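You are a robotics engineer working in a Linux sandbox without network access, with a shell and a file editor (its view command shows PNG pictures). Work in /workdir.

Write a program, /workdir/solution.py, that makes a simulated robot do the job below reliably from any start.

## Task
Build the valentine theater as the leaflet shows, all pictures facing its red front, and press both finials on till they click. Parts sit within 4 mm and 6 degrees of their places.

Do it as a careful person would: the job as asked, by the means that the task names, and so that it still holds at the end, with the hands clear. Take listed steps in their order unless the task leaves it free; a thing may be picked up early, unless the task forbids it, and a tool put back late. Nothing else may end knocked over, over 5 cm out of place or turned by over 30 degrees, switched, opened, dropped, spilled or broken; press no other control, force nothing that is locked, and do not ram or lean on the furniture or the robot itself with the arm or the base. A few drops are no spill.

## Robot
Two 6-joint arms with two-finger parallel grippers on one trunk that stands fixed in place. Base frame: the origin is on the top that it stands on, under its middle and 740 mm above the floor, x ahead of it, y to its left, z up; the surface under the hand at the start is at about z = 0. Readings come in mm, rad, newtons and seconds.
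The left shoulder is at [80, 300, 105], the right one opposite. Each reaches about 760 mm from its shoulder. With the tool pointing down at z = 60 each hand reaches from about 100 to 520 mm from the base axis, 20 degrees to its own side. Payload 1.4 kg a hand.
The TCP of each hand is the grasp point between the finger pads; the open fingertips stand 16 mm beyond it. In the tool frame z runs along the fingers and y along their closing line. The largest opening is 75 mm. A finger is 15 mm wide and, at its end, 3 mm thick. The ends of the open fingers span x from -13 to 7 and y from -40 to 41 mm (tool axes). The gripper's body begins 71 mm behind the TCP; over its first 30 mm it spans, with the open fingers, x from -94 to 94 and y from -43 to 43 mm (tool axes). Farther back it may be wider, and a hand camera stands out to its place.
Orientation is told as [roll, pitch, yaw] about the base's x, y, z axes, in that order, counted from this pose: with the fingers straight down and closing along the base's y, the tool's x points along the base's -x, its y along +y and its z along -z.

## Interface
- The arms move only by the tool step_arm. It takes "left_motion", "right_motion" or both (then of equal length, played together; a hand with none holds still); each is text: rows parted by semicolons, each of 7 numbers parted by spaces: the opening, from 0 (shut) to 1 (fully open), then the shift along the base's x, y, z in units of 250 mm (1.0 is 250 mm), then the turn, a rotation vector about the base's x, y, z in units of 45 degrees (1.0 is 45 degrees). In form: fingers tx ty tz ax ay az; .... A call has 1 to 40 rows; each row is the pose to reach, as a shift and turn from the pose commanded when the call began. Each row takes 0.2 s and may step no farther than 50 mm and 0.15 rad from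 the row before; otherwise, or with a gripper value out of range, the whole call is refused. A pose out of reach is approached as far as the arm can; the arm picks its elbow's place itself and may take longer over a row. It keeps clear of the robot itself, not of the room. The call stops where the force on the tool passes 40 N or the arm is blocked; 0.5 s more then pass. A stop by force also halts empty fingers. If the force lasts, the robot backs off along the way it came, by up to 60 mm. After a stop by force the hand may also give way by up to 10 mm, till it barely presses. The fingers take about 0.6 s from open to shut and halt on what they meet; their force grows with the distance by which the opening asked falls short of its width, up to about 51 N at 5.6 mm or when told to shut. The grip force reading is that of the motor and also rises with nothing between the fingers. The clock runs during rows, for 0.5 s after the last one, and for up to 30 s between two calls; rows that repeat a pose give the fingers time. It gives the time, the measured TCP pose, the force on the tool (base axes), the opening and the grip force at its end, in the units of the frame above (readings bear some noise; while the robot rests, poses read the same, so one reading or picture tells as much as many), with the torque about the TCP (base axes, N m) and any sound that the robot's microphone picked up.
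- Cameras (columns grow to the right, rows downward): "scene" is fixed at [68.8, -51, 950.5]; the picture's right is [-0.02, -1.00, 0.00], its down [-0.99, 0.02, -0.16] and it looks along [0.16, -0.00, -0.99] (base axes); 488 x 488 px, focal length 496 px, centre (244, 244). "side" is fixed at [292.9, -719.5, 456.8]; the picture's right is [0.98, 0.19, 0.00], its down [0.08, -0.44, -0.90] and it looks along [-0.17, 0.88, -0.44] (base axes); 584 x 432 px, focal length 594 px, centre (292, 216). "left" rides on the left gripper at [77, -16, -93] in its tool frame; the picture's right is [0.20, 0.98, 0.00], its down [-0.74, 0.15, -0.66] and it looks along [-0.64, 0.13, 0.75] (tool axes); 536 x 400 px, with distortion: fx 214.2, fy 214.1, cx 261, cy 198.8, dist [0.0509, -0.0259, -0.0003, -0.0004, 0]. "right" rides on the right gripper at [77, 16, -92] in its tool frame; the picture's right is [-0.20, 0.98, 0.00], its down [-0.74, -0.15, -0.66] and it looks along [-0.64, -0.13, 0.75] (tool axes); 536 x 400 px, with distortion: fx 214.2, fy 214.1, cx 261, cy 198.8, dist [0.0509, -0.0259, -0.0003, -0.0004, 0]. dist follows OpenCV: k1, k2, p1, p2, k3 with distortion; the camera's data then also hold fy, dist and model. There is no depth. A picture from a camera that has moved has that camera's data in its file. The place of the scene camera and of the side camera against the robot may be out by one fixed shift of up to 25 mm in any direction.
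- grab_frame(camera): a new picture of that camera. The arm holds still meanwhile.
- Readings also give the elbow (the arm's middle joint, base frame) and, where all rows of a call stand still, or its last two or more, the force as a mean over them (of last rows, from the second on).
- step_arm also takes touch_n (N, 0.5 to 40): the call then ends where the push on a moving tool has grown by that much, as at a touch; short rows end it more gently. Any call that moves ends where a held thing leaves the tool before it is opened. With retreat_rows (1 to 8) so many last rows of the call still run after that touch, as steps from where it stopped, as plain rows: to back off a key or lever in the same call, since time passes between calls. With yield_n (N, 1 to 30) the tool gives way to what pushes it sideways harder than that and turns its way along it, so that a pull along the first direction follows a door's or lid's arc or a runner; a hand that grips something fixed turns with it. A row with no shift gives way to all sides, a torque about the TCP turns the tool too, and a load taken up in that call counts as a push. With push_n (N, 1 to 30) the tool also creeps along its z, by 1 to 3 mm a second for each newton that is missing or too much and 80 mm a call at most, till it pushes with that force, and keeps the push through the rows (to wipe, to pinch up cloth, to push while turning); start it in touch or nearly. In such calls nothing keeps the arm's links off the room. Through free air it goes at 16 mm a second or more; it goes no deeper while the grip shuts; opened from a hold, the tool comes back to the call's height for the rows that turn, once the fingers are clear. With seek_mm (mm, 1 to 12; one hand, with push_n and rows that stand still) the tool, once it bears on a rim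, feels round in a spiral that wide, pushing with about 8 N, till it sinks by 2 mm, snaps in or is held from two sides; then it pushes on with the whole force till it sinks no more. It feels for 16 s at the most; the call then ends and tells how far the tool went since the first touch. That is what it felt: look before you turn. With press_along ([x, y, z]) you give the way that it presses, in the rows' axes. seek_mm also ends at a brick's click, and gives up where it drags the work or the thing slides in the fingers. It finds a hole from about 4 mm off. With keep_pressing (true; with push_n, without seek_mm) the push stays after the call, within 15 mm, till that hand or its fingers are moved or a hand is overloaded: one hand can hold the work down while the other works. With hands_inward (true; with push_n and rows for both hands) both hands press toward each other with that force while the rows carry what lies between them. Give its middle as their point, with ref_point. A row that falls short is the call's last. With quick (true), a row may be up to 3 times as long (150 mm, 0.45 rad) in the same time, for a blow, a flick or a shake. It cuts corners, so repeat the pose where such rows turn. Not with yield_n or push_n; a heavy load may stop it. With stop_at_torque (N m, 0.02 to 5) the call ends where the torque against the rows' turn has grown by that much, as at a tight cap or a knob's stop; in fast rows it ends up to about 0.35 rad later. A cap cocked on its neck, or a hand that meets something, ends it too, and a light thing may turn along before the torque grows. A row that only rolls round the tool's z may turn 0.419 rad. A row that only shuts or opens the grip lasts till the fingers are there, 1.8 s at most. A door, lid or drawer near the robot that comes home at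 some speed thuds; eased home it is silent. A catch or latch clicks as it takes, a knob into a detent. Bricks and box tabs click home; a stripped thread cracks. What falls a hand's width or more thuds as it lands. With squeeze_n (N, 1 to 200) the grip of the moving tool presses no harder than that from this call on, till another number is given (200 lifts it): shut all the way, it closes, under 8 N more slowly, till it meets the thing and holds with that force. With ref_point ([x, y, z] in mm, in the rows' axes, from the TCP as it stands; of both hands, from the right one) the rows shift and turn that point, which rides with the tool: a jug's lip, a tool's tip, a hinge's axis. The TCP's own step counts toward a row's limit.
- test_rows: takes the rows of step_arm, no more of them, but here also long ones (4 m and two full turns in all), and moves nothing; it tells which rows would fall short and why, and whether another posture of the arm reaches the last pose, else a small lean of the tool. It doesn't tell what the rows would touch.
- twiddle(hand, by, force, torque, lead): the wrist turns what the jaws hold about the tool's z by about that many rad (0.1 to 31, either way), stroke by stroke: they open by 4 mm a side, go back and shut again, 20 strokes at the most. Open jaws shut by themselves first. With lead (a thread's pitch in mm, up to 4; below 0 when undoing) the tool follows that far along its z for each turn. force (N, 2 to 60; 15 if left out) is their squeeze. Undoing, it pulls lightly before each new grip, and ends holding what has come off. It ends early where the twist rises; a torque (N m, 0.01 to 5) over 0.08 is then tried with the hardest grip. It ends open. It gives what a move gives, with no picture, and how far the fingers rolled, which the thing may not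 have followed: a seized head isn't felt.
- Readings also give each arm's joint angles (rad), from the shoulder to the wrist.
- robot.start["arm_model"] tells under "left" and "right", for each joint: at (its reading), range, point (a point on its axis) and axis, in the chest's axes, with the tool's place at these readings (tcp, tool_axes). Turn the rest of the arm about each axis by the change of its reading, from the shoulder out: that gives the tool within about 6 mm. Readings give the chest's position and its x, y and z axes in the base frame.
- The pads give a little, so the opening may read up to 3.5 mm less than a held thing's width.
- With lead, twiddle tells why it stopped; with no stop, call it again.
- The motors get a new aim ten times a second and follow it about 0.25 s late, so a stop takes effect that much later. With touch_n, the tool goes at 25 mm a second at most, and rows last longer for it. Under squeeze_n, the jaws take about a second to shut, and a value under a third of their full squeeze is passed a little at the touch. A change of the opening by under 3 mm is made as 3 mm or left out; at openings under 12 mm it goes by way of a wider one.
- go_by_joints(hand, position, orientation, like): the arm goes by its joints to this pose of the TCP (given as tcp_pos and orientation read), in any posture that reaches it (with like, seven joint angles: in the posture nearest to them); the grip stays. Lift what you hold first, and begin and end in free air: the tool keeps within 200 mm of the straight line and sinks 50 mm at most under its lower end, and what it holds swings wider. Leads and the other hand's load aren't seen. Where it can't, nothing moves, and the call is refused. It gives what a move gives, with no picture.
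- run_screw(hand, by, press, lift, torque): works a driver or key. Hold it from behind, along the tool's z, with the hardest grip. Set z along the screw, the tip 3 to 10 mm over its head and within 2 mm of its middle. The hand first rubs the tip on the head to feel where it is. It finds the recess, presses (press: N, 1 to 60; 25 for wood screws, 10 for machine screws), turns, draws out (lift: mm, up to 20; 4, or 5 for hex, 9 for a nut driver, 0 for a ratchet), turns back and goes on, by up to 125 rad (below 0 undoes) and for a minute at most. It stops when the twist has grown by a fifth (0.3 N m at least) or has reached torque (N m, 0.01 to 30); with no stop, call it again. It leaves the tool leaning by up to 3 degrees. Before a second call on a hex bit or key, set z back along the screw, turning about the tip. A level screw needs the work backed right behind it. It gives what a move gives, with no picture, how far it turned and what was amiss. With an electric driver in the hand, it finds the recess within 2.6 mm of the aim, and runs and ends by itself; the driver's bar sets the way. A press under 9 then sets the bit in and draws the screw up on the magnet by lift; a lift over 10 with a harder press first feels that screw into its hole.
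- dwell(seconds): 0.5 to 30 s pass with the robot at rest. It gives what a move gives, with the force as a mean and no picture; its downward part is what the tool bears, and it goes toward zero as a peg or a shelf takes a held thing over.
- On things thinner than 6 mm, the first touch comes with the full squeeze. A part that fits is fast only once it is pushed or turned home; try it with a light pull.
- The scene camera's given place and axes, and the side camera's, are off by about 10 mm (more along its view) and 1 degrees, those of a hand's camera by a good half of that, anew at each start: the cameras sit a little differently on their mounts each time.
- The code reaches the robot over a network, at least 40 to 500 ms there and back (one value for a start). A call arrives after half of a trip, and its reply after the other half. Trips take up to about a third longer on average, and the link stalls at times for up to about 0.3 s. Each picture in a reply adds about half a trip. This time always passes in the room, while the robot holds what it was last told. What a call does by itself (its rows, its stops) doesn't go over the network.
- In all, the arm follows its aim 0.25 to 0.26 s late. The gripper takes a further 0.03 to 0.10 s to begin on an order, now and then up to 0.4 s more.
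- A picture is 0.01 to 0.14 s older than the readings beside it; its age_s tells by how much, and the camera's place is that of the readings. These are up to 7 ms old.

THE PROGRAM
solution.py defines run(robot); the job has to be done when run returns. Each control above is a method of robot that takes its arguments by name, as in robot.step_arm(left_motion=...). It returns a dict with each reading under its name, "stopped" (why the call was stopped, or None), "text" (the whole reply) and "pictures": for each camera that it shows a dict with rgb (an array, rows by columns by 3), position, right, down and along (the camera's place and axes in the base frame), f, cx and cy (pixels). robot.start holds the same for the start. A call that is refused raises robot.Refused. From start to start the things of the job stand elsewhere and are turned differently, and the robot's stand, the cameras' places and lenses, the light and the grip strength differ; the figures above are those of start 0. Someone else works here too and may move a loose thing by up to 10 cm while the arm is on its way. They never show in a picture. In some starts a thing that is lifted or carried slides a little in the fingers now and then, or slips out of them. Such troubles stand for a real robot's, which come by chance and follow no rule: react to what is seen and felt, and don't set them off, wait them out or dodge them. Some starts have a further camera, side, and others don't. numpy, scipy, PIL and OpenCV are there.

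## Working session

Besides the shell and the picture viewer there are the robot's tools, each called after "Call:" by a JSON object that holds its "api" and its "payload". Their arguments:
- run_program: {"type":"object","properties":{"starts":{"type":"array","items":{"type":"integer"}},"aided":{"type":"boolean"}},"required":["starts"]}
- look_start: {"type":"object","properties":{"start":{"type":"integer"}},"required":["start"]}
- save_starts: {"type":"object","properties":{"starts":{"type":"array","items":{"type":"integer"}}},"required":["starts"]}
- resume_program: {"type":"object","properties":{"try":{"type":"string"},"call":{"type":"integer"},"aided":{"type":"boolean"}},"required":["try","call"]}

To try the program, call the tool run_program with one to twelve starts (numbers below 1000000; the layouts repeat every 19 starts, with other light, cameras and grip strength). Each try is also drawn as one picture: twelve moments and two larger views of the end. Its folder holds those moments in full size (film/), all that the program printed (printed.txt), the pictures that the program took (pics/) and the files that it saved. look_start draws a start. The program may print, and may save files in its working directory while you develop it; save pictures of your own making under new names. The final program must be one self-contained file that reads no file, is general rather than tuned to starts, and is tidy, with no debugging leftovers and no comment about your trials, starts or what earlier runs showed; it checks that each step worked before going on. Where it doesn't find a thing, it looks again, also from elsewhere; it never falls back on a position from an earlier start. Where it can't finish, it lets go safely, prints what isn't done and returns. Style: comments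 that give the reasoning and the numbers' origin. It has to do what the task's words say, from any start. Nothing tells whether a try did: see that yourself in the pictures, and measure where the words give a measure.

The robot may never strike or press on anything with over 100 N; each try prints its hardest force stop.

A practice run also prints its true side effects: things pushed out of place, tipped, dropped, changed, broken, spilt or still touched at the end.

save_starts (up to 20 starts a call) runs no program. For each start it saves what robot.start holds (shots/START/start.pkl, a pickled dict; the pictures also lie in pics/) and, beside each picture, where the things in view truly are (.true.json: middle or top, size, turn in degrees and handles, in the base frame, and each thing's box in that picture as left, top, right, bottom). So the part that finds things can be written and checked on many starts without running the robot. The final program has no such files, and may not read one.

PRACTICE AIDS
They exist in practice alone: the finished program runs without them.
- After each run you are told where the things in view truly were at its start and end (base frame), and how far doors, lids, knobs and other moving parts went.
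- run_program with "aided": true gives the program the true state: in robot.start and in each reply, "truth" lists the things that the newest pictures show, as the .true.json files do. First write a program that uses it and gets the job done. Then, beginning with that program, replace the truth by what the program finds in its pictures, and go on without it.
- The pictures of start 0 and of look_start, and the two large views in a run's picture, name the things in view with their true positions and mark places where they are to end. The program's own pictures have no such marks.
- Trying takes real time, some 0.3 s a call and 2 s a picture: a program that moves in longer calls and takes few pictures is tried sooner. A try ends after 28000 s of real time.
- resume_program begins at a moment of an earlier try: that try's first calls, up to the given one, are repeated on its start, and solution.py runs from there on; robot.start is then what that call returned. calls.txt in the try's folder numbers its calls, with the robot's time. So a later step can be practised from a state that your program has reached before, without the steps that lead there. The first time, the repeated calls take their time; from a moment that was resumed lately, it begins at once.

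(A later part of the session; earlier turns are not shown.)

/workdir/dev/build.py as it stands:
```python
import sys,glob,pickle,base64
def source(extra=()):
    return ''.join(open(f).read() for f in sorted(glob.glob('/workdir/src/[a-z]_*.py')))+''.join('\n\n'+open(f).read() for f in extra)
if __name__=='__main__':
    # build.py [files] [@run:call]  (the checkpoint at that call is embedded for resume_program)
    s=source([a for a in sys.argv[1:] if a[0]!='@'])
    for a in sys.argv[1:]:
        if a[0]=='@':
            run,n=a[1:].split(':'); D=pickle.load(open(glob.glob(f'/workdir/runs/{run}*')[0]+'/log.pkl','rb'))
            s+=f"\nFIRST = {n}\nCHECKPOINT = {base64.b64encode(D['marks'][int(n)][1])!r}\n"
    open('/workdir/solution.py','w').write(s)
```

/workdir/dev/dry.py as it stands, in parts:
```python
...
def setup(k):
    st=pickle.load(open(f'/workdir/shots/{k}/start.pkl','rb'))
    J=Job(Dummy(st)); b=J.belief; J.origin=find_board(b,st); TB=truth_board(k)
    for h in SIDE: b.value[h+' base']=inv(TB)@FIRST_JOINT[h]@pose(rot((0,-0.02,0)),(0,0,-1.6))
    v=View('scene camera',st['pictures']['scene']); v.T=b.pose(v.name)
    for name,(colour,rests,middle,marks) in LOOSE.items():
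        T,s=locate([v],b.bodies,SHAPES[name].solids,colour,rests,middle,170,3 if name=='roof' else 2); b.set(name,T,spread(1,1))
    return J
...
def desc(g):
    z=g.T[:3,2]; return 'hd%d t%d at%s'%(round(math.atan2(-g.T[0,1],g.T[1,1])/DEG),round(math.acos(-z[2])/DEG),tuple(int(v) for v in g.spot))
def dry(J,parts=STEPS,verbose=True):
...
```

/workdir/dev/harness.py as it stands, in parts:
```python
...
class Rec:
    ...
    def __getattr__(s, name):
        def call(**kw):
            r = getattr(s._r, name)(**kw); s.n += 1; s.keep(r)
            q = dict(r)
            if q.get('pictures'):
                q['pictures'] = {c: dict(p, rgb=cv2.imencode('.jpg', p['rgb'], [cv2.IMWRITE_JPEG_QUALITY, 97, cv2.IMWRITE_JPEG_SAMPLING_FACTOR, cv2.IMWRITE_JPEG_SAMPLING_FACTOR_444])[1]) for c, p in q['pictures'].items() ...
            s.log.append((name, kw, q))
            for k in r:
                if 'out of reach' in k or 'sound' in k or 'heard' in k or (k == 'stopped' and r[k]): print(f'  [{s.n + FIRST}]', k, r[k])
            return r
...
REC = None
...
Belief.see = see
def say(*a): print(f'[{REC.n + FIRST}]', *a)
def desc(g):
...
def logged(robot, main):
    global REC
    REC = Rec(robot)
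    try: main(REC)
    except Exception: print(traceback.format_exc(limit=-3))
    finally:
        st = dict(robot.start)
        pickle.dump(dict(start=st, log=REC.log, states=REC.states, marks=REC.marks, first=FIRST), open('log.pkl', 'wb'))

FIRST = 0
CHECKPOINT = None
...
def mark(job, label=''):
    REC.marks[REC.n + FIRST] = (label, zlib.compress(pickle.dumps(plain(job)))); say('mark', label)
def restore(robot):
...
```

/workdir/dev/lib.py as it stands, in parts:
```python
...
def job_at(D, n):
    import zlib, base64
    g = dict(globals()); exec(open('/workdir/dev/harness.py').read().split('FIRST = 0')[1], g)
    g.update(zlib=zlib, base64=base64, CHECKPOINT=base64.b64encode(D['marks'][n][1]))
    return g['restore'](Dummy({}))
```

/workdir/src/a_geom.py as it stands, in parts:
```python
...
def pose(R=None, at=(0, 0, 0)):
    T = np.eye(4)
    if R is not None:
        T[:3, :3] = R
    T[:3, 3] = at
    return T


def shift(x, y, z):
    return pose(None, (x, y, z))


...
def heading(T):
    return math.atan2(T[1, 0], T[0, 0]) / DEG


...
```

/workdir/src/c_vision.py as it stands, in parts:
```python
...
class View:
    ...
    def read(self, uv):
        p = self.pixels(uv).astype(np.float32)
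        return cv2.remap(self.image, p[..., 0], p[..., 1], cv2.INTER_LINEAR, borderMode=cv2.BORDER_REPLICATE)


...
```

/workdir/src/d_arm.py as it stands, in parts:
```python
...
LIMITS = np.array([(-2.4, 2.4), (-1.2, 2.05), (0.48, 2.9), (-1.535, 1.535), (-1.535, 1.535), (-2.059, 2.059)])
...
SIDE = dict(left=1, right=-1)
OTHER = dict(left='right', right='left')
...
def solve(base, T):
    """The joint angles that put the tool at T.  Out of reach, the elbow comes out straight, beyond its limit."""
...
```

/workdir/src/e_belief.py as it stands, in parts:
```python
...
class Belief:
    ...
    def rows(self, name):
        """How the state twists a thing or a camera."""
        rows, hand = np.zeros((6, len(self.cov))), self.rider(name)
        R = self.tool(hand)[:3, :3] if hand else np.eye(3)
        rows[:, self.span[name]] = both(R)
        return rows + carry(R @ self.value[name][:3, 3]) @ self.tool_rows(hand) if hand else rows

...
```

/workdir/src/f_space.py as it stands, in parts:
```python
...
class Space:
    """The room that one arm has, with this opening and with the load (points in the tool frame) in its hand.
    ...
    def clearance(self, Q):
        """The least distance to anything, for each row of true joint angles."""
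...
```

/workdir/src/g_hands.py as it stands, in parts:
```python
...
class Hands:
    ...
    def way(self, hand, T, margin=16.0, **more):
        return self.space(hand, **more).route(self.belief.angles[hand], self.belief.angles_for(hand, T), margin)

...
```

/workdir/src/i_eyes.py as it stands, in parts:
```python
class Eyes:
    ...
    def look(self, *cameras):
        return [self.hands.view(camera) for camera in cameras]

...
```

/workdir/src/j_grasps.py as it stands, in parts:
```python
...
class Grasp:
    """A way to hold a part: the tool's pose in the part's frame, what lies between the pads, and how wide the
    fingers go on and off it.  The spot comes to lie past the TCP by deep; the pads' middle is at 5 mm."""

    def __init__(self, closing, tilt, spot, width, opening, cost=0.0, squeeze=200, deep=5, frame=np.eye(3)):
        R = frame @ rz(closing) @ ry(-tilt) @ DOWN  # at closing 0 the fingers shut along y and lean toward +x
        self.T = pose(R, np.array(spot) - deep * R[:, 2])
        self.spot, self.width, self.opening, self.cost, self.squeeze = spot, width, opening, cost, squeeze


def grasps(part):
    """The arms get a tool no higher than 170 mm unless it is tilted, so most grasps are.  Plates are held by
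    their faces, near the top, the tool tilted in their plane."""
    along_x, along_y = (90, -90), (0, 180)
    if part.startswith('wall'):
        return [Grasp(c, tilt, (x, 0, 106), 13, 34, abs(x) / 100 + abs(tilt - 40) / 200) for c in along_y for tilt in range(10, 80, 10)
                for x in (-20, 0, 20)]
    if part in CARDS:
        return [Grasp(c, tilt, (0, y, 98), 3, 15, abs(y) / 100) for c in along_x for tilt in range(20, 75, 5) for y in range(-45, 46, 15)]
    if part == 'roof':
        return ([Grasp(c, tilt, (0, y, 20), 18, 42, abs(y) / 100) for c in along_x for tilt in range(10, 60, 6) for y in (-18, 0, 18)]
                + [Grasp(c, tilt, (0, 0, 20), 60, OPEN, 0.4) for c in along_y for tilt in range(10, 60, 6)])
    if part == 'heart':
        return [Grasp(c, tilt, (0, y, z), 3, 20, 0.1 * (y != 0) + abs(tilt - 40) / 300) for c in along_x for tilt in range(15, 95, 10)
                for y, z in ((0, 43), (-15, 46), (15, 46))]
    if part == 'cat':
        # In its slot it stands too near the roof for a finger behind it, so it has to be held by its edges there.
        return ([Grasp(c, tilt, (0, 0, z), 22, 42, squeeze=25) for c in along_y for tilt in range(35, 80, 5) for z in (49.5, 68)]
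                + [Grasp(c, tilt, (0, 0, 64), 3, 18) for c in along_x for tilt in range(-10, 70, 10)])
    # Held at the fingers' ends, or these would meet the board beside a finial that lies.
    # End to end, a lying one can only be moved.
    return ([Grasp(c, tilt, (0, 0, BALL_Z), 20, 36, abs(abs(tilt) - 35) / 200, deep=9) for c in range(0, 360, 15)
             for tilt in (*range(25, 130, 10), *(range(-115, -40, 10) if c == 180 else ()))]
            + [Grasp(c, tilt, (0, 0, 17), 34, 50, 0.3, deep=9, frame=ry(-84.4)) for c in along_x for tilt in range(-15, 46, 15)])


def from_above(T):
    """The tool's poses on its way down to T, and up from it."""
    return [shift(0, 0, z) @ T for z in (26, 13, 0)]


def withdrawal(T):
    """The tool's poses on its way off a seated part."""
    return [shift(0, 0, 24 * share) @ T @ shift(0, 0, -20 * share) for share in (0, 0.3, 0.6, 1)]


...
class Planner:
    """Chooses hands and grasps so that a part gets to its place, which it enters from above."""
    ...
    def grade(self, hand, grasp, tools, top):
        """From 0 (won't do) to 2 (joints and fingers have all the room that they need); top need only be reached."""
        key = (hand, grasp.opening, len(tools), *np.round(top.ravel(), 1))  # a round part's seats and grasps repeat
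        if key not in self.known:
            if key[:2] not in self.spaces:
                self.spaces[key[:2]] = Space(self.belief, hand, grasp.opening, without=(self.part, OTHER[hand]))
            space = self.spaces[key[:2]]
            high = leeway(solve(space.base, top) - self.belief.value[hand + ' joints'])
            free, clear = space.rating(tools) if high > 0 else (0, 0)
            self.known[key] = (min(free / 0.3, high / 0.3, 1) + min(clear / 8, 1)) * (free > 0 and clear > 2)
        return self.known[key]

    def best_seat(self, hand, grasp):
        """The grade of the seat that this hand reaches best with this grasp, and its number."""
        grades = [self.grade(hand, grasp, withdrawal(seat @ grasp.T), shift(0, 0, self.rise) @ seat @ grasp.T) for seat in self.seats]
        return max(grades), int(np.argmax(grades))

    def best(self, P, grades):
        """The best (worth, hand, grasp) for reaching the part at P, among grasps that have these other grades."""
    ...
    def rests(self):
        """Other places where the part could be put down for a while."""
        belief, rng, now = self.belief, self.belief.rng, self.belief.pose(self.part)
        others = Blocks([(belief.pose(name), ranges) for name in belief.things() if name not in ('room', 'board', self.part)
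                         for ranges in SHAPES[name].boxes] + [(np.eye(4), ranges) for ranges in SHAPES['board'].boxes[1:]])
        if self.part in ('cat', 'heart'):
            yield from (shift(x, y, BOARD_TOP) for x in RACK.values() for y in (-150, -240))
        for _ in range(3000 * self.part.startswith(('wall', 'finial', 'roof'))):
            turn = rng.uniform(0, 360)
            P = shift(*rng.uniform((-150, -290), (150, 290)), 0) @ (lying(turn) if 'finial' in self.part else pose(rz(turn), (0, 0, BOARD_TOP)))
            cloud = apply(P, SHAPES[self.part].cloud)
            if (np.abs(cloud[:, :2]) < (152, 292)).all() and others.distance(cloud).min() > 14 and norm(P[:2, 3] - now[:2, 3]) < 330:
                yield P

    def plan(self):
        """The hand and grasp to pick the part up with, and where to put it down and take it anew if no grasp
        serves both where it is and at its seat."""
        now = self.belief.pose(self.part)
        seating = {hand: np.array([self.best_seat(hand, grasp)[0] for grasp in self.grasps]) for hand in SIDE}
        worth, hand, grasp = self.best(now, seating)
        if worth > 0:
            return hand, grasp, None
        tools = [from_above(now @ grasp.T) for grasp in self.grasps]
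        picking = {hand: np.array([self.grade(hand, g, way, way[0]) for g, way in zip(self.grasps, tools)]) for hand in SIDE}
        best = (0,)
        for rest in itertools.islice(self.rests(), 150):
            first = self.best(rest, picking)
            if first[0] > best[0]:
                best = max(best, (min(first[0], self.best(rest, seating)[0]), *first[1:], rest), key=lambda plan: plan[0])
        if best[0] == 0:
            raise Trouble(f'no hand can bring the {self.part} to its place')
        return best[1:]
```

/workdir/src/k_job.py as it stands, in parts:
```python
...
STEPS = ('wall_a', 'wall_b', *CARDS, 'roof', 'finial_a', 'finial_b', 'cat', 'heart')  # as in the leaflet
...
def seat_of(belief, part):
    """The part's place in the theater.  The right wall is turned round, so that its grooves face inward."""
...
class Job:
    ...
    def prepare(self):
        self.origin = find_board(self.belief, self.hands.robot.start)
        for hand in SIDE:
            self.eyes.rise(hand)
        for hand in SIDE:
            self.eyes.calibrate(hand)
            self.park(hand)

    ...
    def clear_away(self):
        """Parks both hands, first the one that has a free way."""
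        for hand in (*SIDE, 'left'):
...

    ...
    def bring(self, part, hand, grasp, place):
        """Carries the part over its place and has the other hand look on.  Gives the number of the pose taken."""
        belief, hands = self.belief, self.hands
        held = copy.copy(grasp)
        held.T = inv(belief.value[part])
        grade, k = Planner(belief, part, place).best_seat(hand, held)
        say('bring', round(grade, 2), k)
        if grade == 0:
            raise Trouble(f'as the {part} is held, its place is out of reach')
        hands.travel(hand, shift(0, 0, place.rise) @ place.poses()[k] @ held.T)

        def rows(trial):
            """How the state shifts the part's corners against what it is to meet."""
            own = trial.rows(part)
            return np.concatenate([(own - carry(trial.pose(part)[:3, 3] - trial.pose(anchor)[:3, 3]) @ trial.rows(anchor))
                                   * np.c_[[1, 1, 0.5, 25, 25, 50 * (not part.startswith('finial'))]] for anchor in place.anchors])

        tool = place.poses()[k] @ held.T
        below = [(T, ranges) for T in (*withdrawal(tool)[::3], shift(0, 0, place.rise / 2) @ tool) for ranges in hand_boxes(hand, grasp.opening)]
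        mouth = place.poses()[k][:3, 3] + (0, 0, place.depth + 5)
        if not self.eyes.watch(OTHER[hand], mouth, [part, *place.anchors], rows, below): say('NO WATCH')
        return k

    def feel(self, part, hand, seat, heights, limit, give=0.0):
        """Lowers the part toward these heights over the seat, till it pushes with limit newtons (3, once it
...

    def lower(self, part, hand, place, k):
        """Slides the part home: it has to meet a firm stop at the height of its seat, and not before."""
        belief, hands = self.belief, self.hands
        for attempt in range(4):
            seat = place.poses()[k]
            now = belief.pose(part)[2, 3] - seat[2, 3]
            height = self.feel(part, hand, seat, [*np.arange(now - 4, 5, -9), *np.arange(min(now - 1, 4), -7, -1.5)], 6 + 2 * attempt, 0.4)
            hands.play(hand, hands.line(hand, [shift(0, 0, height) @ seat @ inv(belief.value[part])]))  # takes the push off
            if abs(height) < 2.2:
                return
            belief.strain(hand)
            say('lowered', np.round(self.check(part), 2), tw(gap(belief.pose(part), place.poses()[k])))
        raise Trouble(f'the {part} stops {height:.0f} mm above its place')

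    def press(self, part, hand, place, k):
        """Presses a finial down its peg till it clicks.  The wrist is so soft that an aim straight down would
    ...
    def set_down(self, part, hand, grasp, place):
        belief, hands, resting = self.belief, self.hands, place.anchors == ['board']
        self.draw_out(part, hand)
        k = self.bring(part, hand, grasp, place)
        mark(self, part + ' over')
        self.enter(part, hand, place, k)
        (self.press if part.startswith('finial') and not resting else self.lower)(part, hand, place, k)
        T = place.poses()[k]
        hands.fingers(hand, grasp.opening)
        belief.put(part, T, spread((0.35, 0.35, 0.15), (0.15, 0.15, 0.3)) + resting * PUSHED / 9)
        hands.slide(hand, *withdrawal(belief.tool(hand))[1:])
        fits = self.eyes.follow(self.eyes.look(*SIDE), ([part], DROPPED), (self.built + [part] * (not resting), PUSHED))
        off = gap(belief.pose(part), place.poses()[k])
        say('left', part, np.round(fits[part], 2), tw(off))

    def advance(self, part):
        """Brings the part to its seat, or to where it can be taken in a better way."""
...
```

View /workdir/tmp/a.png

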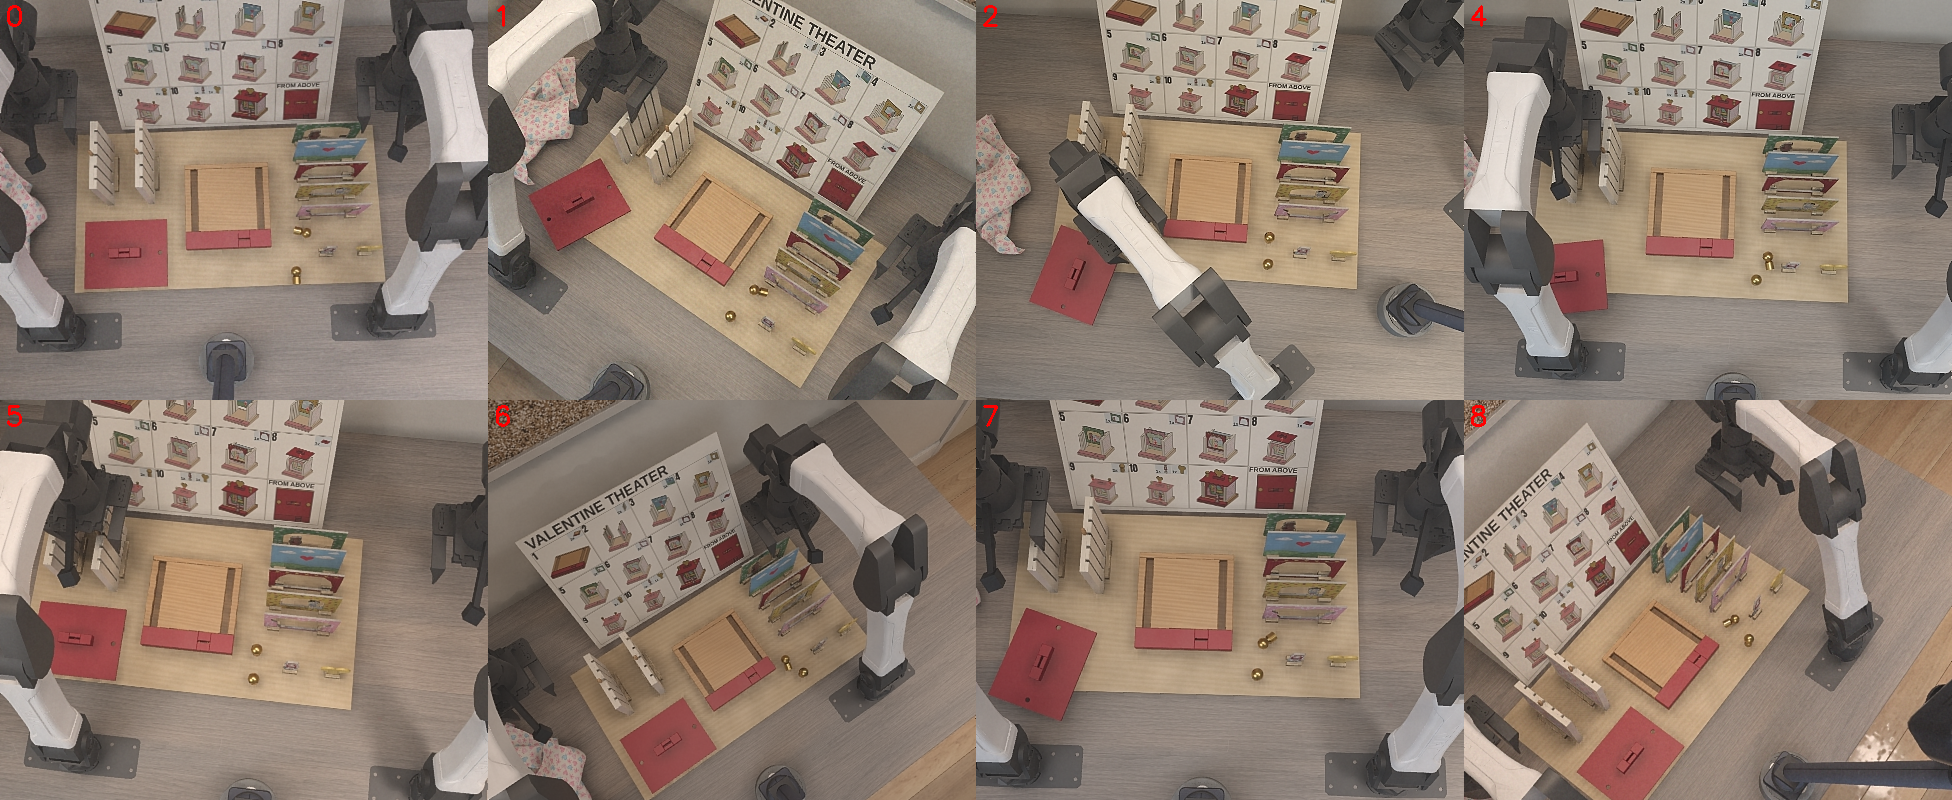

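```bash
cd /workdir && cat > dev/t26.py <<'EOF'
__name__='x'
exec(open('/workdir/dev/dry.py').read())
for k in (5,4):
  J=setup(k); b=J.belief
  for p in ('wall_a','wall_b'): b.value[p]=seat_of(b,p).poses()[0]
  part='blue'; place=seat_of(b,part); seat=place.poses()[0]; now=b.pose(part)
  print('start',k)
  for hand,c in (('right',90),('left',-90),('left',90),('right',-90)):
    sp=Space(b,hand,15,without=(part,OTHER[hand])); rows=[]
    for tilt in range(10,90,5):
      for y in range(-52,53,13):
       for z in (98,):
        g=Grasp(c,tilt,(0,y,z),3,15)
        def L(T):
            q=solve(sp.base,T)-b.value[hand+' joints']; m=np.minimum(q-LIMITS[:,0],LIMITS[:,1]-q); return m.min(),m.argmin()+1
        top=shift(0,0,place.rise)@seat@g.T
        a=min(L(T) for T in from_above(now@g.T)); s=min(L(T) for T in withdrawal(seat@g.T)); t=L(top)
        ca=sp.clearance(np.array([solve(sp.base,T) for T in from_above(now@g.T)])).min(); cs=sp.clearance(np.array([solve(sp.base,T) for T in withdrawal(seat@g.T)])).min()
        rows.append((min(a[0],s[0],t[0],(ca-2)/20,(cs-2)/20),tilt,y,z,'pick %.2f J%d c%.1f'%(*a,ca),'seat %.2f J%d c%.1f'%(*s,cs),'top %.2f J%d'%t))
    rows.sort(reverse=True); print(hand,c)
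    for r in rows[:4 if rows[0][0]>-0.2 else 1]: print('   %.2f'%r[0],*r[1:])
EOF
python3 dev/t26.py
```

```text
start 5
right 90
   -0.18 60 39 98 pick 0.60 J5 c8.4 seat 0.72 J3 c2.1 top -0.18 J3
   -0.23 65 39 98 pick 0.52 J5 c5.4 seat 0.81 J5 c-2.6 top 0.32 J3
   -0.24 55 39 98 pick 0.68 J5 c10.0 seat 0.54 J3 c4.1 top -0.24 J3
   -0.24 50 39 98 pick 0.69 J4 c11.8 seat 0.30 J3 c3.6 top -0.24 J3
left -90
   -0.06 40 -39 98 pick 0.20 J3 c2.5 seat 0.31 J4 c6.7 top -0.06 J4
   -0.10 40 -52 98 pick 0.05 J3 c14.0 seat 0.34 J4 c0.0 top -0.04 J4
   -0.11 60 26 98 pick 0.66 J5 c0.8 seat 0.17 J4 c2.3 top -0.11 J4
   -0.12 55 26 98 pick 0.73 J5 c1.3 seat 0.18 J4 c4.8 top -0.12 J4
left 90
   -0.68 10 -52 98 pick -0.40 J4 c0.0 seat -0.27 J4 c0.0 top -0.68 J4
right -90
   -0.53 10 52 98 pick -0.45 J4 c17.9 seat -0.45 J6 c-6.9 top -0.53 J4
start 4
right 90
   0.07 55 39 98 pick 0.63 J5 c9.9 seat 0.78 J3 c4.1 top 0.07 J3
   0.01 60 39 98 pick 0.54 J5 c8.3 seat 0.80 J5 c2.1 top 0.39 J3
   -0.09 45 -39 98 pick 0.34 J4 c13.3 seat 0.60 J4 c0.3 top -0.03 J3
   -0.10 45 -52 98 pick 0.31 J4 c17.2 seat 0.59 J4 c0.0 top 0.10 J3
left -90
   -0.04 55 26 98 pick 0.78 J5 c1.2 seat 0.40 J4 c4.8 top 0.10 J4
   -0.06 60 26 98 pick 0.72 J5 c0.7 seat 0.44 J4 c2.3 top 0.16 J4
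   -0.07 50 26 98 pick 0.66 J3 c0.7 seat 0.37 J4 c6.0 top 0.04 J4
   -0.09 45 39 98 pick 0.56 J3 c12.0 seat 0.29 J4 c0.3 top -0.05 J4
left 90
   -0.66 10 -52 98 pick -0.39 J6 c0.0 seat -0.55 J4 c0.0 top -0.66 J4
right -90
   -0.56 10 52 98 pick -0.32 J4 c17.3 seat -0.46 J4 c0.3 top -0.56 J4
```

```bash
cd /workdir && cat > dev/t27.py <<'EOF'
__name__='x'
exec(open('/workdir/dev/dry.py').read())
J=setup(2); b=J.belief; part='wall_a'
P=Planner(b,part,seat_of(b,part)); now=b.pose(part)
print({h:b.value[h+' base'][:3,3] for h in SIDE})
seating={hand: np.array([P.best_seat(hand, grasp)[0] for grasp in P.grasps]) for hand in SIDE}
tools = [from_above(now @ grasp.T) for grasp in P.grasps]
picking = {hand: np.array([P.grade(hand, g, way, way[0]) for g, way in zip(P.grasps, tools)]) for hand in SIDE}
for n,d in (('seat',seating),('pick',picking)):
  for h in SIDE: print(n,h,[(desc(P.grasps[k]),round(d[h][k],1)) for k in np.argsort(-d[h])[:4] if d[h][k]>0])
t=time.time(); R=[]
for i in range(10): R+=list(P.rests())
print(len(R),time.time()-t)
out=[]
for r in R:
    a=P.best(r,picking); c=P.best(r,seating)
    out.append((min(a[0],c[0]),a[0],c[0],r[:2,3].round(),round(heading(r)),a[1],c[1]))
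out.sort(key=lambda o:-o[0])
for o in out[:8]: print(o)
print(sum(o[0]>0 for o in out),time.time()-t)
EOF
python3 dev/t27.py
```

```text
{'left': array([-364.87, -135.76,  103.4 ]), 'right': array([  59.4 , -560.03,  103.4 ])}
seat left [('hd180 t20 at(-20, 0, 106)', np.float64(2.0)), ('hd180 t20 at(0, 0, 106)', np.float64(2.0)), ('hd180 t20 at(20, 0, 106)', np.float64(2.0)), ('hd180 t30 at(-20, 0, 106)', np.float64(2.0))]
seat right []
pick left [('hd0 t30 at(-20, 0, 106)', np.float64(2.0)), ('hd0 t60 at(-20, 0, 106)', np.float64(2.0)), ('hd0 t50 at(0, 0, 106)', np.float64(2.0)), ('hd0 t50 at(20, 0, 106)', np.float64(2.0))]
pick right []
694 1.6282424926757812
(np.float64(2.3671437807445024), np.float64(3.118497270123401), np.float64(2.3671437807445024), array([-124.,   22.]), 106, 'left', 'left')
(np.float64(2.367007761360805), np.float64(3.1195536402414814), np.float64(2.367007761360805), array([-116.,  -21.]), 97, 'left', 'left')
(np.float64(2.355275673699), np.float64(3.1365950104478837), np.float64(2.355275673699), array([-131.,  -17.]), 98, 'left', 'left')
(np.float64(2.3326858580406906), np.float64(3.2588038054833315), np.float64(2.3326858580406906), array([-122.,  -20.]), 95, 'left', 'left')
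(np.float64(2.3147605824926405), np.float64(3.3772977288873913), np.float64(2.3147605824926405), array([-123.,    0.]), 97, 'left', 'left')
(np.float64(2.2770042606858776), 3.4, np.float64(2.2770042606858776), array([-136.,  -13.]), 92, 'left', 'left')
(np.float64(2.2691267889506817), np.float64(3.3411698521777975), np.float64(2.2691267889506817), array([-143.,  -37.]), 88, 'left', 'left')
(np.float64(2.1938027383714385), 3.4, np.float64(2.1938027383714385), array([-127.,   89.]), 106, 'left', 'left')
16 5.722595453262329
```

```bash
cd /workdir && python3 - <<'EOF'
import re
p='src/j_grasps.py'; s=open(p).read()
s=s.replace('''    fingers go on and off it.  The spot comes to lie past the TCP by deep; the pads' middle is at 5 mm."""

    def __init__(self, closing, tilt, spot, width, opening, cost=0.0, squeeze=200, deep=5, frame=np.eye(3)):''','''    fingers go on and off it.  The spot comes to lie past the TCP by deep; the pads' middle is at 5 mm.
    With short, the part is let go that far above its seat."""

    def __init__(self, closing, tilt, spot, width, opening, cost=0.0, squeeze=200, deep=5, short=0, frame=np.eye(3)):''')
s=s.replace('''self.spot, self.width, self.opening, self.cost, self.squeeze = spot, width, opening, cost, squeeze''','''self.spot, self.width, self.opening, self.cost, self.squeeze, self.short = spot, width, opening, cost, squeeze, short''')
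s=s.replace('''        return [Grasp(c, tilt, (0, y, 98), 3, 15, abs(y) / 100) for c in along_x for tilt in range(20, 75, 5) for y in range(-45, 46, 15)]''','''        # Where the hand would meet a wall, the grooves guide the card down the last bit by themselves.
        return [Grasp(c, tilt, (0, y, 98), 3, 15, abs(y) / 100 + short / 25, short=short) for c in along_x
                for tilt in range(20, 75, 5) for y in range(-45, 46, 15) for short in (0, 14)]''')
s=s.replace('''        grades = [self.grade(hand, grasp, withdrawal(seat @ grasp.T), shift(0, 0, self.rise) @ seat @ grasp.T) for seat in self.seats]''','''        grades = [self.grade(hand, grasp, withdrawal(shift(0, 0, grasp.short) @ T), shift(0, 0, self.rise) @ T)
                  for T in (seat @ grasp.T for seat in self.seats)]''')
s=s.replace('''key = (hand, grasp.opening, len(tools), *np.round(top.ravel(), 1))''','''key = (hand, grasp.opening, len(tools), *np.round(np.ravel([top, tools[0]]), 1))''')
s=s.replace('range(3000 * self.part','range(30000 * self.part')
s=s.replace('''        for rest in itertools.islice(self.rests(), 150):
            first''','''        for number, rest in enumerate(self.rests()):
            if best[0] > 3 - number / 300:
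                break
            first''')
open(p,'w').write(s)
p='src/k_job.py'; s=open(p).read()
s=s.replace('''        tool = place.poses()[k] @ held.T
''','''        tool = shift(0, 0, grasp.short) @ place.poses()[k] @ held.T
''').replace('''shift(0, 0, place.rise / 2) @ tool)''','''shift(0, 0, place.rise / 2 - grasp.short) @ tool)''')
s=s.replace('''    def lower(self, part, hand, place, k):
        """Slides the part home: it has to meet a firm stop at the height of its seat, and not before."""''','''    def lower(self, part, hand, place, k, short):
        """Slides the part home, or to short of there: it has to meet no firm stop before that height."""''')
s=s.replace('''            seat = place.poses()[k]
            now = belief.pose(part)[2, 3] - seat[2, 3]
            height = self.feel(part, hand, seat, [*np.arange(now - 4, 5, -9), *np.arange(min(now - 1, 4), -7, -1.5)], 6 + 2 * attempt, 0.4)''','''            seat = shift(0, 0, short) @ place.poses()[k]
            now = belief.pose(part)[2, 3] - seat[2, 3]
            heights = [*np.arange(now - 4, 5, -9), *np.arange(min(now - 1, 4), -1.5 if short else -7, -1.5)]
            height = self.feel(part, hand, seat, heights, 6 + 2 * attempt, 0.4)''')
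s=s.replace('''        (self.press if part.startswith('finial') and not resting else self.lower)(part, hand, place, k)
''','''        if part.startswith('finial') and not resting:
            self.press(part, hand, place, k)
        else:
            self.lower(part, hand, place, k, grasp.short)
''')
open(p,'w').write(s)
EOF
sed -i 's/return .hd%d t%d at%s.%(round(math.atan2(-g.T\[0,1\],g.T\[1,1\])\/DEG),round(math.acos(-z\[2\])\/DEG),tuple(int(v) for v in g.spot))/return "hd%d t%d at%s s%d"%(round(math.atan2(-g.T[0,1],g.T[1,1])\/DEG),round(math.acos(-z[2])\/DEG),tuple(int(v) for v in g.spot),g.short)/' dev/dry.py
(OMP_NUM_THREADS=1 python3 dev/dry.py 2 4 > tmp/d1.txt 2>&1 &) ; OMP_NUM_THREADS=1 python3 dev/dry.py 5 8 11 > tmp/d2.txt 2>&1; sleep 3; cat tmp/d1.txt tmp/d2.txt
```

```text
start 2
   wall_a  left hd0 t40 at(0, 0, 106) s0 pick 2.00 rest 2.00 [-127.   89.] 106 1.5s -> left hd180 t10 at(0, 0, 106) s0 pick 1.08 seat 1.30 0.0s
start 4
   wall_a  left hd0 t40 at(0, 0, 106) s0 pick 2.00 rest 2.00 [-123.   21.] -98 0.3s -> right hd180 t40 at(0, 0, 106) s0 pick 2.00 seat 2.00 0.0s
   finial_a lying [-104. -153.] right hd0 t95 at(0, 0, 24) s0 pick 1.34 seat 2.00 0.8s
start 5
   wall_a  left hd0 t40 at(0, 0, 106) s0 pick 2.00 rest 1.97 [-123.   21.] -98 0.2s -> right hd180 t40 at(0, 0, 106) s0 pick 2.00 seat 2.00 0.0s
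   blue  FAIL no hand can bring the blue to its place 0.2s
   roof  [-88. 200.] left hd90 t28 at(0, 18, 20) s0 pick 1.54 seat 1.33 0.1s
start 8
   wall_a  right hd0 t50 at(0, 0, 106) s0 pick 2.00 rest 2.00 [-126.    8.] 81 0.1s -> left hd180 t50 at(0, 0, 106) s0 pick 2.00 seat 2.00 0.0s
   blue  right hd90 t45 at(0, 30, 98) s0 pick 1.39 seat 1.45 0.1s
   yellow  right hd90 t50 at(0, 15, 98) s0 pick 1.53 seat 1.38 0.2s
   green  right hd90 t45 at(0, 30, 98) s0 pick 1.45 seat 1.48 0.2s
   finial_a lying [ -66. -128.] right hd180 t65 at(0, 0, 24) s0 pick 1.25 seat 1.23 0.8s
   cat  right hd90 t20 at(0, 0, 64) s0 pick 1.99 rest 2.00 [ -25. -150.] 0 0.1s -> right hd0 t45 at(0, 0, 68) s0 pick 2.00 seat 1.93 0.0s
start 11
   wall_a  left hd0 t40 at(0, 0, 106) s0 pick 2.00 rest 2.00 [-123.   21.] -98 0.2s -> right hd180 t40 at(0, 0, 106) s0 pick 2.00 seat 2.00 0.0s
```

```bash
cd /workdir && cat > dev/t26.py <<'EOF'
__name__='x'
exec(open('/workdir/dev/dry.py').read())
for k in (5,):
  J=setup(k); b=J.belief
  for p in ('wall_a','wall_b'): b.value[p]=seat_of(b,p).poses()[0]
  part='blue'; place=seat_of(b,part); seat=place.poses()[0]; now=b.pose(part)
  print('start',k)
  for hand,c in (('right',90),('left',-90)):
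   sp=Space(b,hand,15,without=(part,OTHER[hand]))
   for short,z,rise in ((0,98,121),(14,98,121),(14,98,116),(25,90,121),(25,90,116),(35,80,116)):
    rows=[]
    for tilt in range(10,90,3):
      for y in range(-52,53,13):
        g=Grasp(c,tilt,(0,y,z),3,15)
        def L(T):
            q=solve(sp.base,T)-b.value[hand+' joints']; m=np.minimum(q-LIMITS[:,0],LIMITS[:,1]-q); return m.min(),m.argmin()+1
        top=shift(0,0,rise)@seat@g.T; W=withdrawal(shift(0,0,short)@seat@g.T)
        a=min(L(T) for T in from_above(now@g.T)); s=min(L(T) for T in W); t=L(top)
        ca=sp.clearance(np.array([solve(sp.base,T) for T in from_above(now@g.T)])).min(); cs=sp.clearance(np.array([solve(sp.base,T) for T in W])).min()
        rows.append((min(a[0],s[0],t[0],(ca-2)/20,(cs-2)/20),tilt,y,z,'pick %.2f J%d c%.1f'%(*a,ca),'seat %.2f J%d c%.1f'%(*s,cs),'top %.2f J%d'%t))
    rows.sort(reverse=True)
    for r in rows[:2]: print(hand,short,z,rise,'   %.2f'%r[0],*r[1:])
EOF
python3 dev/t26.py
```

```text
start 5
right 0 98 121    -0.05 61 39 98 pick 0.58 J5 c7.7 seat 0.75 J3 c1.0 top 0.02 J3
right 0 98 121    -0.15 49 -52 98 pick 0.47 J4 c17.0 seat 0.72 J4 c-1.0 top -0.08 J3
right 14 98 121    0.09 52 -39 98 pick 0.55 J4 c13.0 seat 0.72 J3 c5.5 top 0.09 J3
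right 14 98 121    0.02 61 39 98 pick 0.58 J5 c7.7 seat 0.69 J3 c3.4 top 0.02 J3
right 14 98 116    0.16 52 -39 98 pick 0.55 J4 c13.0 seat 0.72 J3 c5.5 top 0.16 J3
right 14 98 116    0.07 61 39 98 pick 0.58 J5 c7.7 seat 0.69 J3 c3.4 top 0.10 J3
right 25 90 121    0.20 52 -39 90 pick 0.58 J4 c12.7 seat 0.71 J3 c8.5 top 0.20 J3
right 25 90 121    0.08 49 -52 90 pick 0.51 J4 c15.3 seat 0.64 J4 c3.7 top 0.09 J3
right 25 90 116    0.25 52 -39 90 pick 0.58 J4 c12.7 seat 0.71 J3 c8.5 top 0.25 J3
right 25 90 116    0.15 52 -26 90 pick 0.62 J4 c8.6 seat 0.66 J3 c8.5 top 0.15 J3
right 35 80 116    0.32 52 -39 80 pick 0.62 J4 c9.1 seat 0.71 J3 c8.5 top 0.35 J3
right 35 80 116    0.22 52 -26 80 pick 0.65 J4 c6.4 seat 0.66 J3 c8.5 top 0.26 J3
left 0 98 121    -0.06 40 -39 98 pick 0.20 J3 c2.5 seat 0.31 J4 c6.7 top -0.06 J4
left 0 98 121    -0.10 40 -52 98 pick 0.05 J3 c14.0 seat 0.34 J4 c0.0 top -0.04 J4
left 14 98 121    -0.05 46 -52 98 pick 0.39 J3 c10.9 seat 0.35 J4 c1.0 top 0.06 J4
left 14 98 121    -0.06 40 -39 98 pick 0.20 J3 c2.5 seat 0.25 J4 c6.7 top -0.06 J4
left 14 98 116    -0.03 40 -39 98 pick 0.20 J3 c2.5 seat 0.25 J4 c6.7 top -0.03 J4
left 14 98 116    -0.05 46 -52 98 pick 0.39 J3 c10.9 seat 0.35 J4 c1.0 top 0.09 J4
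left 25 90 121    0.03 43 -52 90 pick 0.31 J3 c9.4 seat 0.30 J4 c2.6 top 0.06 J4
left 25 90 121    0.01 40 -52 90 pick 0.14 J3 c10.2 seat 0.27 J4 c2.8 top 0.01 J4
left 25 90 116    0.04 40 -52 90 pick 0.14 J3 c10.2 seat 0.27 J4 c2.8 top 0.04 J4
left 25 90 116    0.03 43 -52 90 pick 0.31 J3 c9.4 seat 0.30 J4 c2.6 top 0.09 J4
left 35 80 116    0.04 40 -52 80 pick 0.23 J3 c5.5 seat 0.27 J4 c2.8 top 0.09 J4
left 35 80 116    0.03 43 -52 80 pick 0.37 J3 c4.6 seat 0.30 J4 c2.6 top 0.14 J4
```

```bash
cd /workdir && python3 - <<'EOF'
p='src/j_grasps.py'; s=open(p).read()
s=s.replace('''        return [Grasp(c, tilt, (0, y, 98), 3, 15, abs(y) / 100 + short / 25, short=short) for c in along_x
                for tilt in range(20, 75, 5) for y in range(-45, 46, 15) for short in (0, 14)]''','''        return [Grasp(c, tilt, (0, y, z), 3, 15, abs(y) / 100 + (0.5 + short / 100) * (short > 0), short=short) for c in along_x
                for tilt in range(25, 70, 3) for y in range(-39, 40, 13) for z, short in ((98, 0), (98, 14), (86, 28))]''')
open(p,'w').write(s)
EOF
(OMP_NUM_THREADS=1 python3 dev/dry.py 2 4 1 > tmp/d1.txt 2>&1 &) ; V=1 OMP_NUM_THREADS=1 python3 dev/dry.py 5 > tmp/d2.txt 2>&1;  OMP_NUM_THREADS=1 python3 dev/dry.py 8 >> tmp/d2.txt 2>&1; sleep 8; cat tmp/d1.txt tmp/d2.txt | grep -v wall_a
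```

```text
start 2
   blue  right hd90 t46 at(0, -26, 98) s0 pick 2.00 seat 1.46 0.2s
   yellow  right hd90 t52 at(0, 0, 98) s0 pick 2.00 seat 1.37 0.2s
start 4
   blue  right hd90 t58 at(0, 39, 98) s0 pick 2.00 seat 1.42 0.3s
   yellow  right hd90 t52 at(0, 0, 98) s0 pick 2.00 seat 1.37 0.4s
   green  right hd90 t46 at(0, 0, 98) s0 pick 2.00 seat 1.47 0.4s
   finial_a lying [-104. -153.] right hd0 t95 at(0, 0, 24) s0 pick 1.34 seat 2.00 0.7s
start 1
   yellow  right hd90 t46 at(0, 0, 98) s0 pick 2.00 seat 1.49 0.4s
   finial_a lying [ -48. -156.] left hd180 t75 at(0, 0, 24) s0 pick 1.36 seat 1.75 0.7s
start 5
   wall_b  left hd0 t40 at(0, 0, 106) s0 pick 2.00 seat 2.00 0.0s
   blue  right hd90 t52 at(0, -39, 86) s28 pick 2.00 seat 1.74 0.2s
   yellow  right hd90 t55 at(0, -13, 98) s14 pick 2.00 seat 2.00 0.2s
   green  right hd90 t55 at(0, 0, 98) s14 pick 2.00 seat 1.88 0.3s
   pink  right hd90 t52 at(0, 0, 98) s0 pick 2.00 seat 1.37 0.3s
   curtain  right hd90 t49 at(0, 0, 98) s0 pick 2.00 seat 1.45 0.4s
   roof  [-88. 200.] left hd90 t28 at(0, 18, 20) s0 pick 1.54 seat 1.33 0.1s
   finial_a  [ -74. -125.] left hd30 t35 at(0, 0, 24) s0 pick 1.72 seat 2.00 0.7s
   finial_b  [-126. -125.] left hd0 t35 at(0, 0, 24) s0 pick 2.00 seat 2.00 0.7s
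   cat  left hd0 t45 at(0, 0, 68) s0 pick 2.00 seat 1.93 0.0s
   heart  right hd90 t55 at(0, 0, 43) s0 pick 2.00 seat 2.00 0.0s
start 8
   blue  right hd90 t46 at(0, 26, 98) s0 pick 1.34 seat 1.52 0.3s
   yellow  right hd90 t52 at(0, 0, 98) s0 pick 1.26 seat 1.34 0.4s
   finial_a lying [ -66. -128.] right hd180 t65 at(0, 0, 24) s0 pick 1.25 seat 1.23 0.7s
   cat  right hd90 t20 at(0, 0, 64) s0 pick 1.99 rest 2.00 [ -25. -150.] 0 0.1s -> right hd0 t45 at(0, 0, 68) s0 pick 2.00 seat 1.93 0.0s
```

```bash
cd /workdir && cat > dev/full.py <<'EOF'
def main(robot):
    if CHECKPOINT: J = restore(robot)
    else: J = Job(robot); J.prepare()
    try:
        for part in STEPS:
            for _ in range(4):
                if part not in J.built: J.advance(part)
            say('cpu', round(time.process_time()))
    except Trouble as t:
        say('END', t, J.hands.reply['text'][-600:]); mark(J, 'trouble')
        J.eyes.look('scene', 'left', 'right'); return
    J.clear_away()
def run(robot):
    logged(robot, main)
    print('.' * 0)
EOF
python3 - <<'EOF'
p='/workdir/dev/harness.py'; s=open(p).read()
# keep the printed tail short: everything goes to a file, only the headlines are printed
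s=s.replace("def say(*a): print(f'[{REC.n + FIRST}]', *a)","""LINES = []
def say(*a):
    line = ' '.join(map(str, (f'[{REC.n + FIRST}]', *a))); LINES.append(line)
    if str(a[0]).split()[0] in ('END', 'TROUBLE', 'STOP', 'DONE'): print(line[:260])""")
s=s.replace("print(f'  [{s.n + FIRST}]', k, r[k])","say('STOP' if k != 'heard' else 'heard', k, r[k])")
s=s.replace("        st = dict(robot.start)\n","        st = dict(robot.start); open('said.txt', 'w').write('\\n'.join(LINES) + '\\n')\n")
open(p,'w').write(s)
EOF
python3 dev/build.py dev/harness.py dev/full.py
```

```text
(no output)
```

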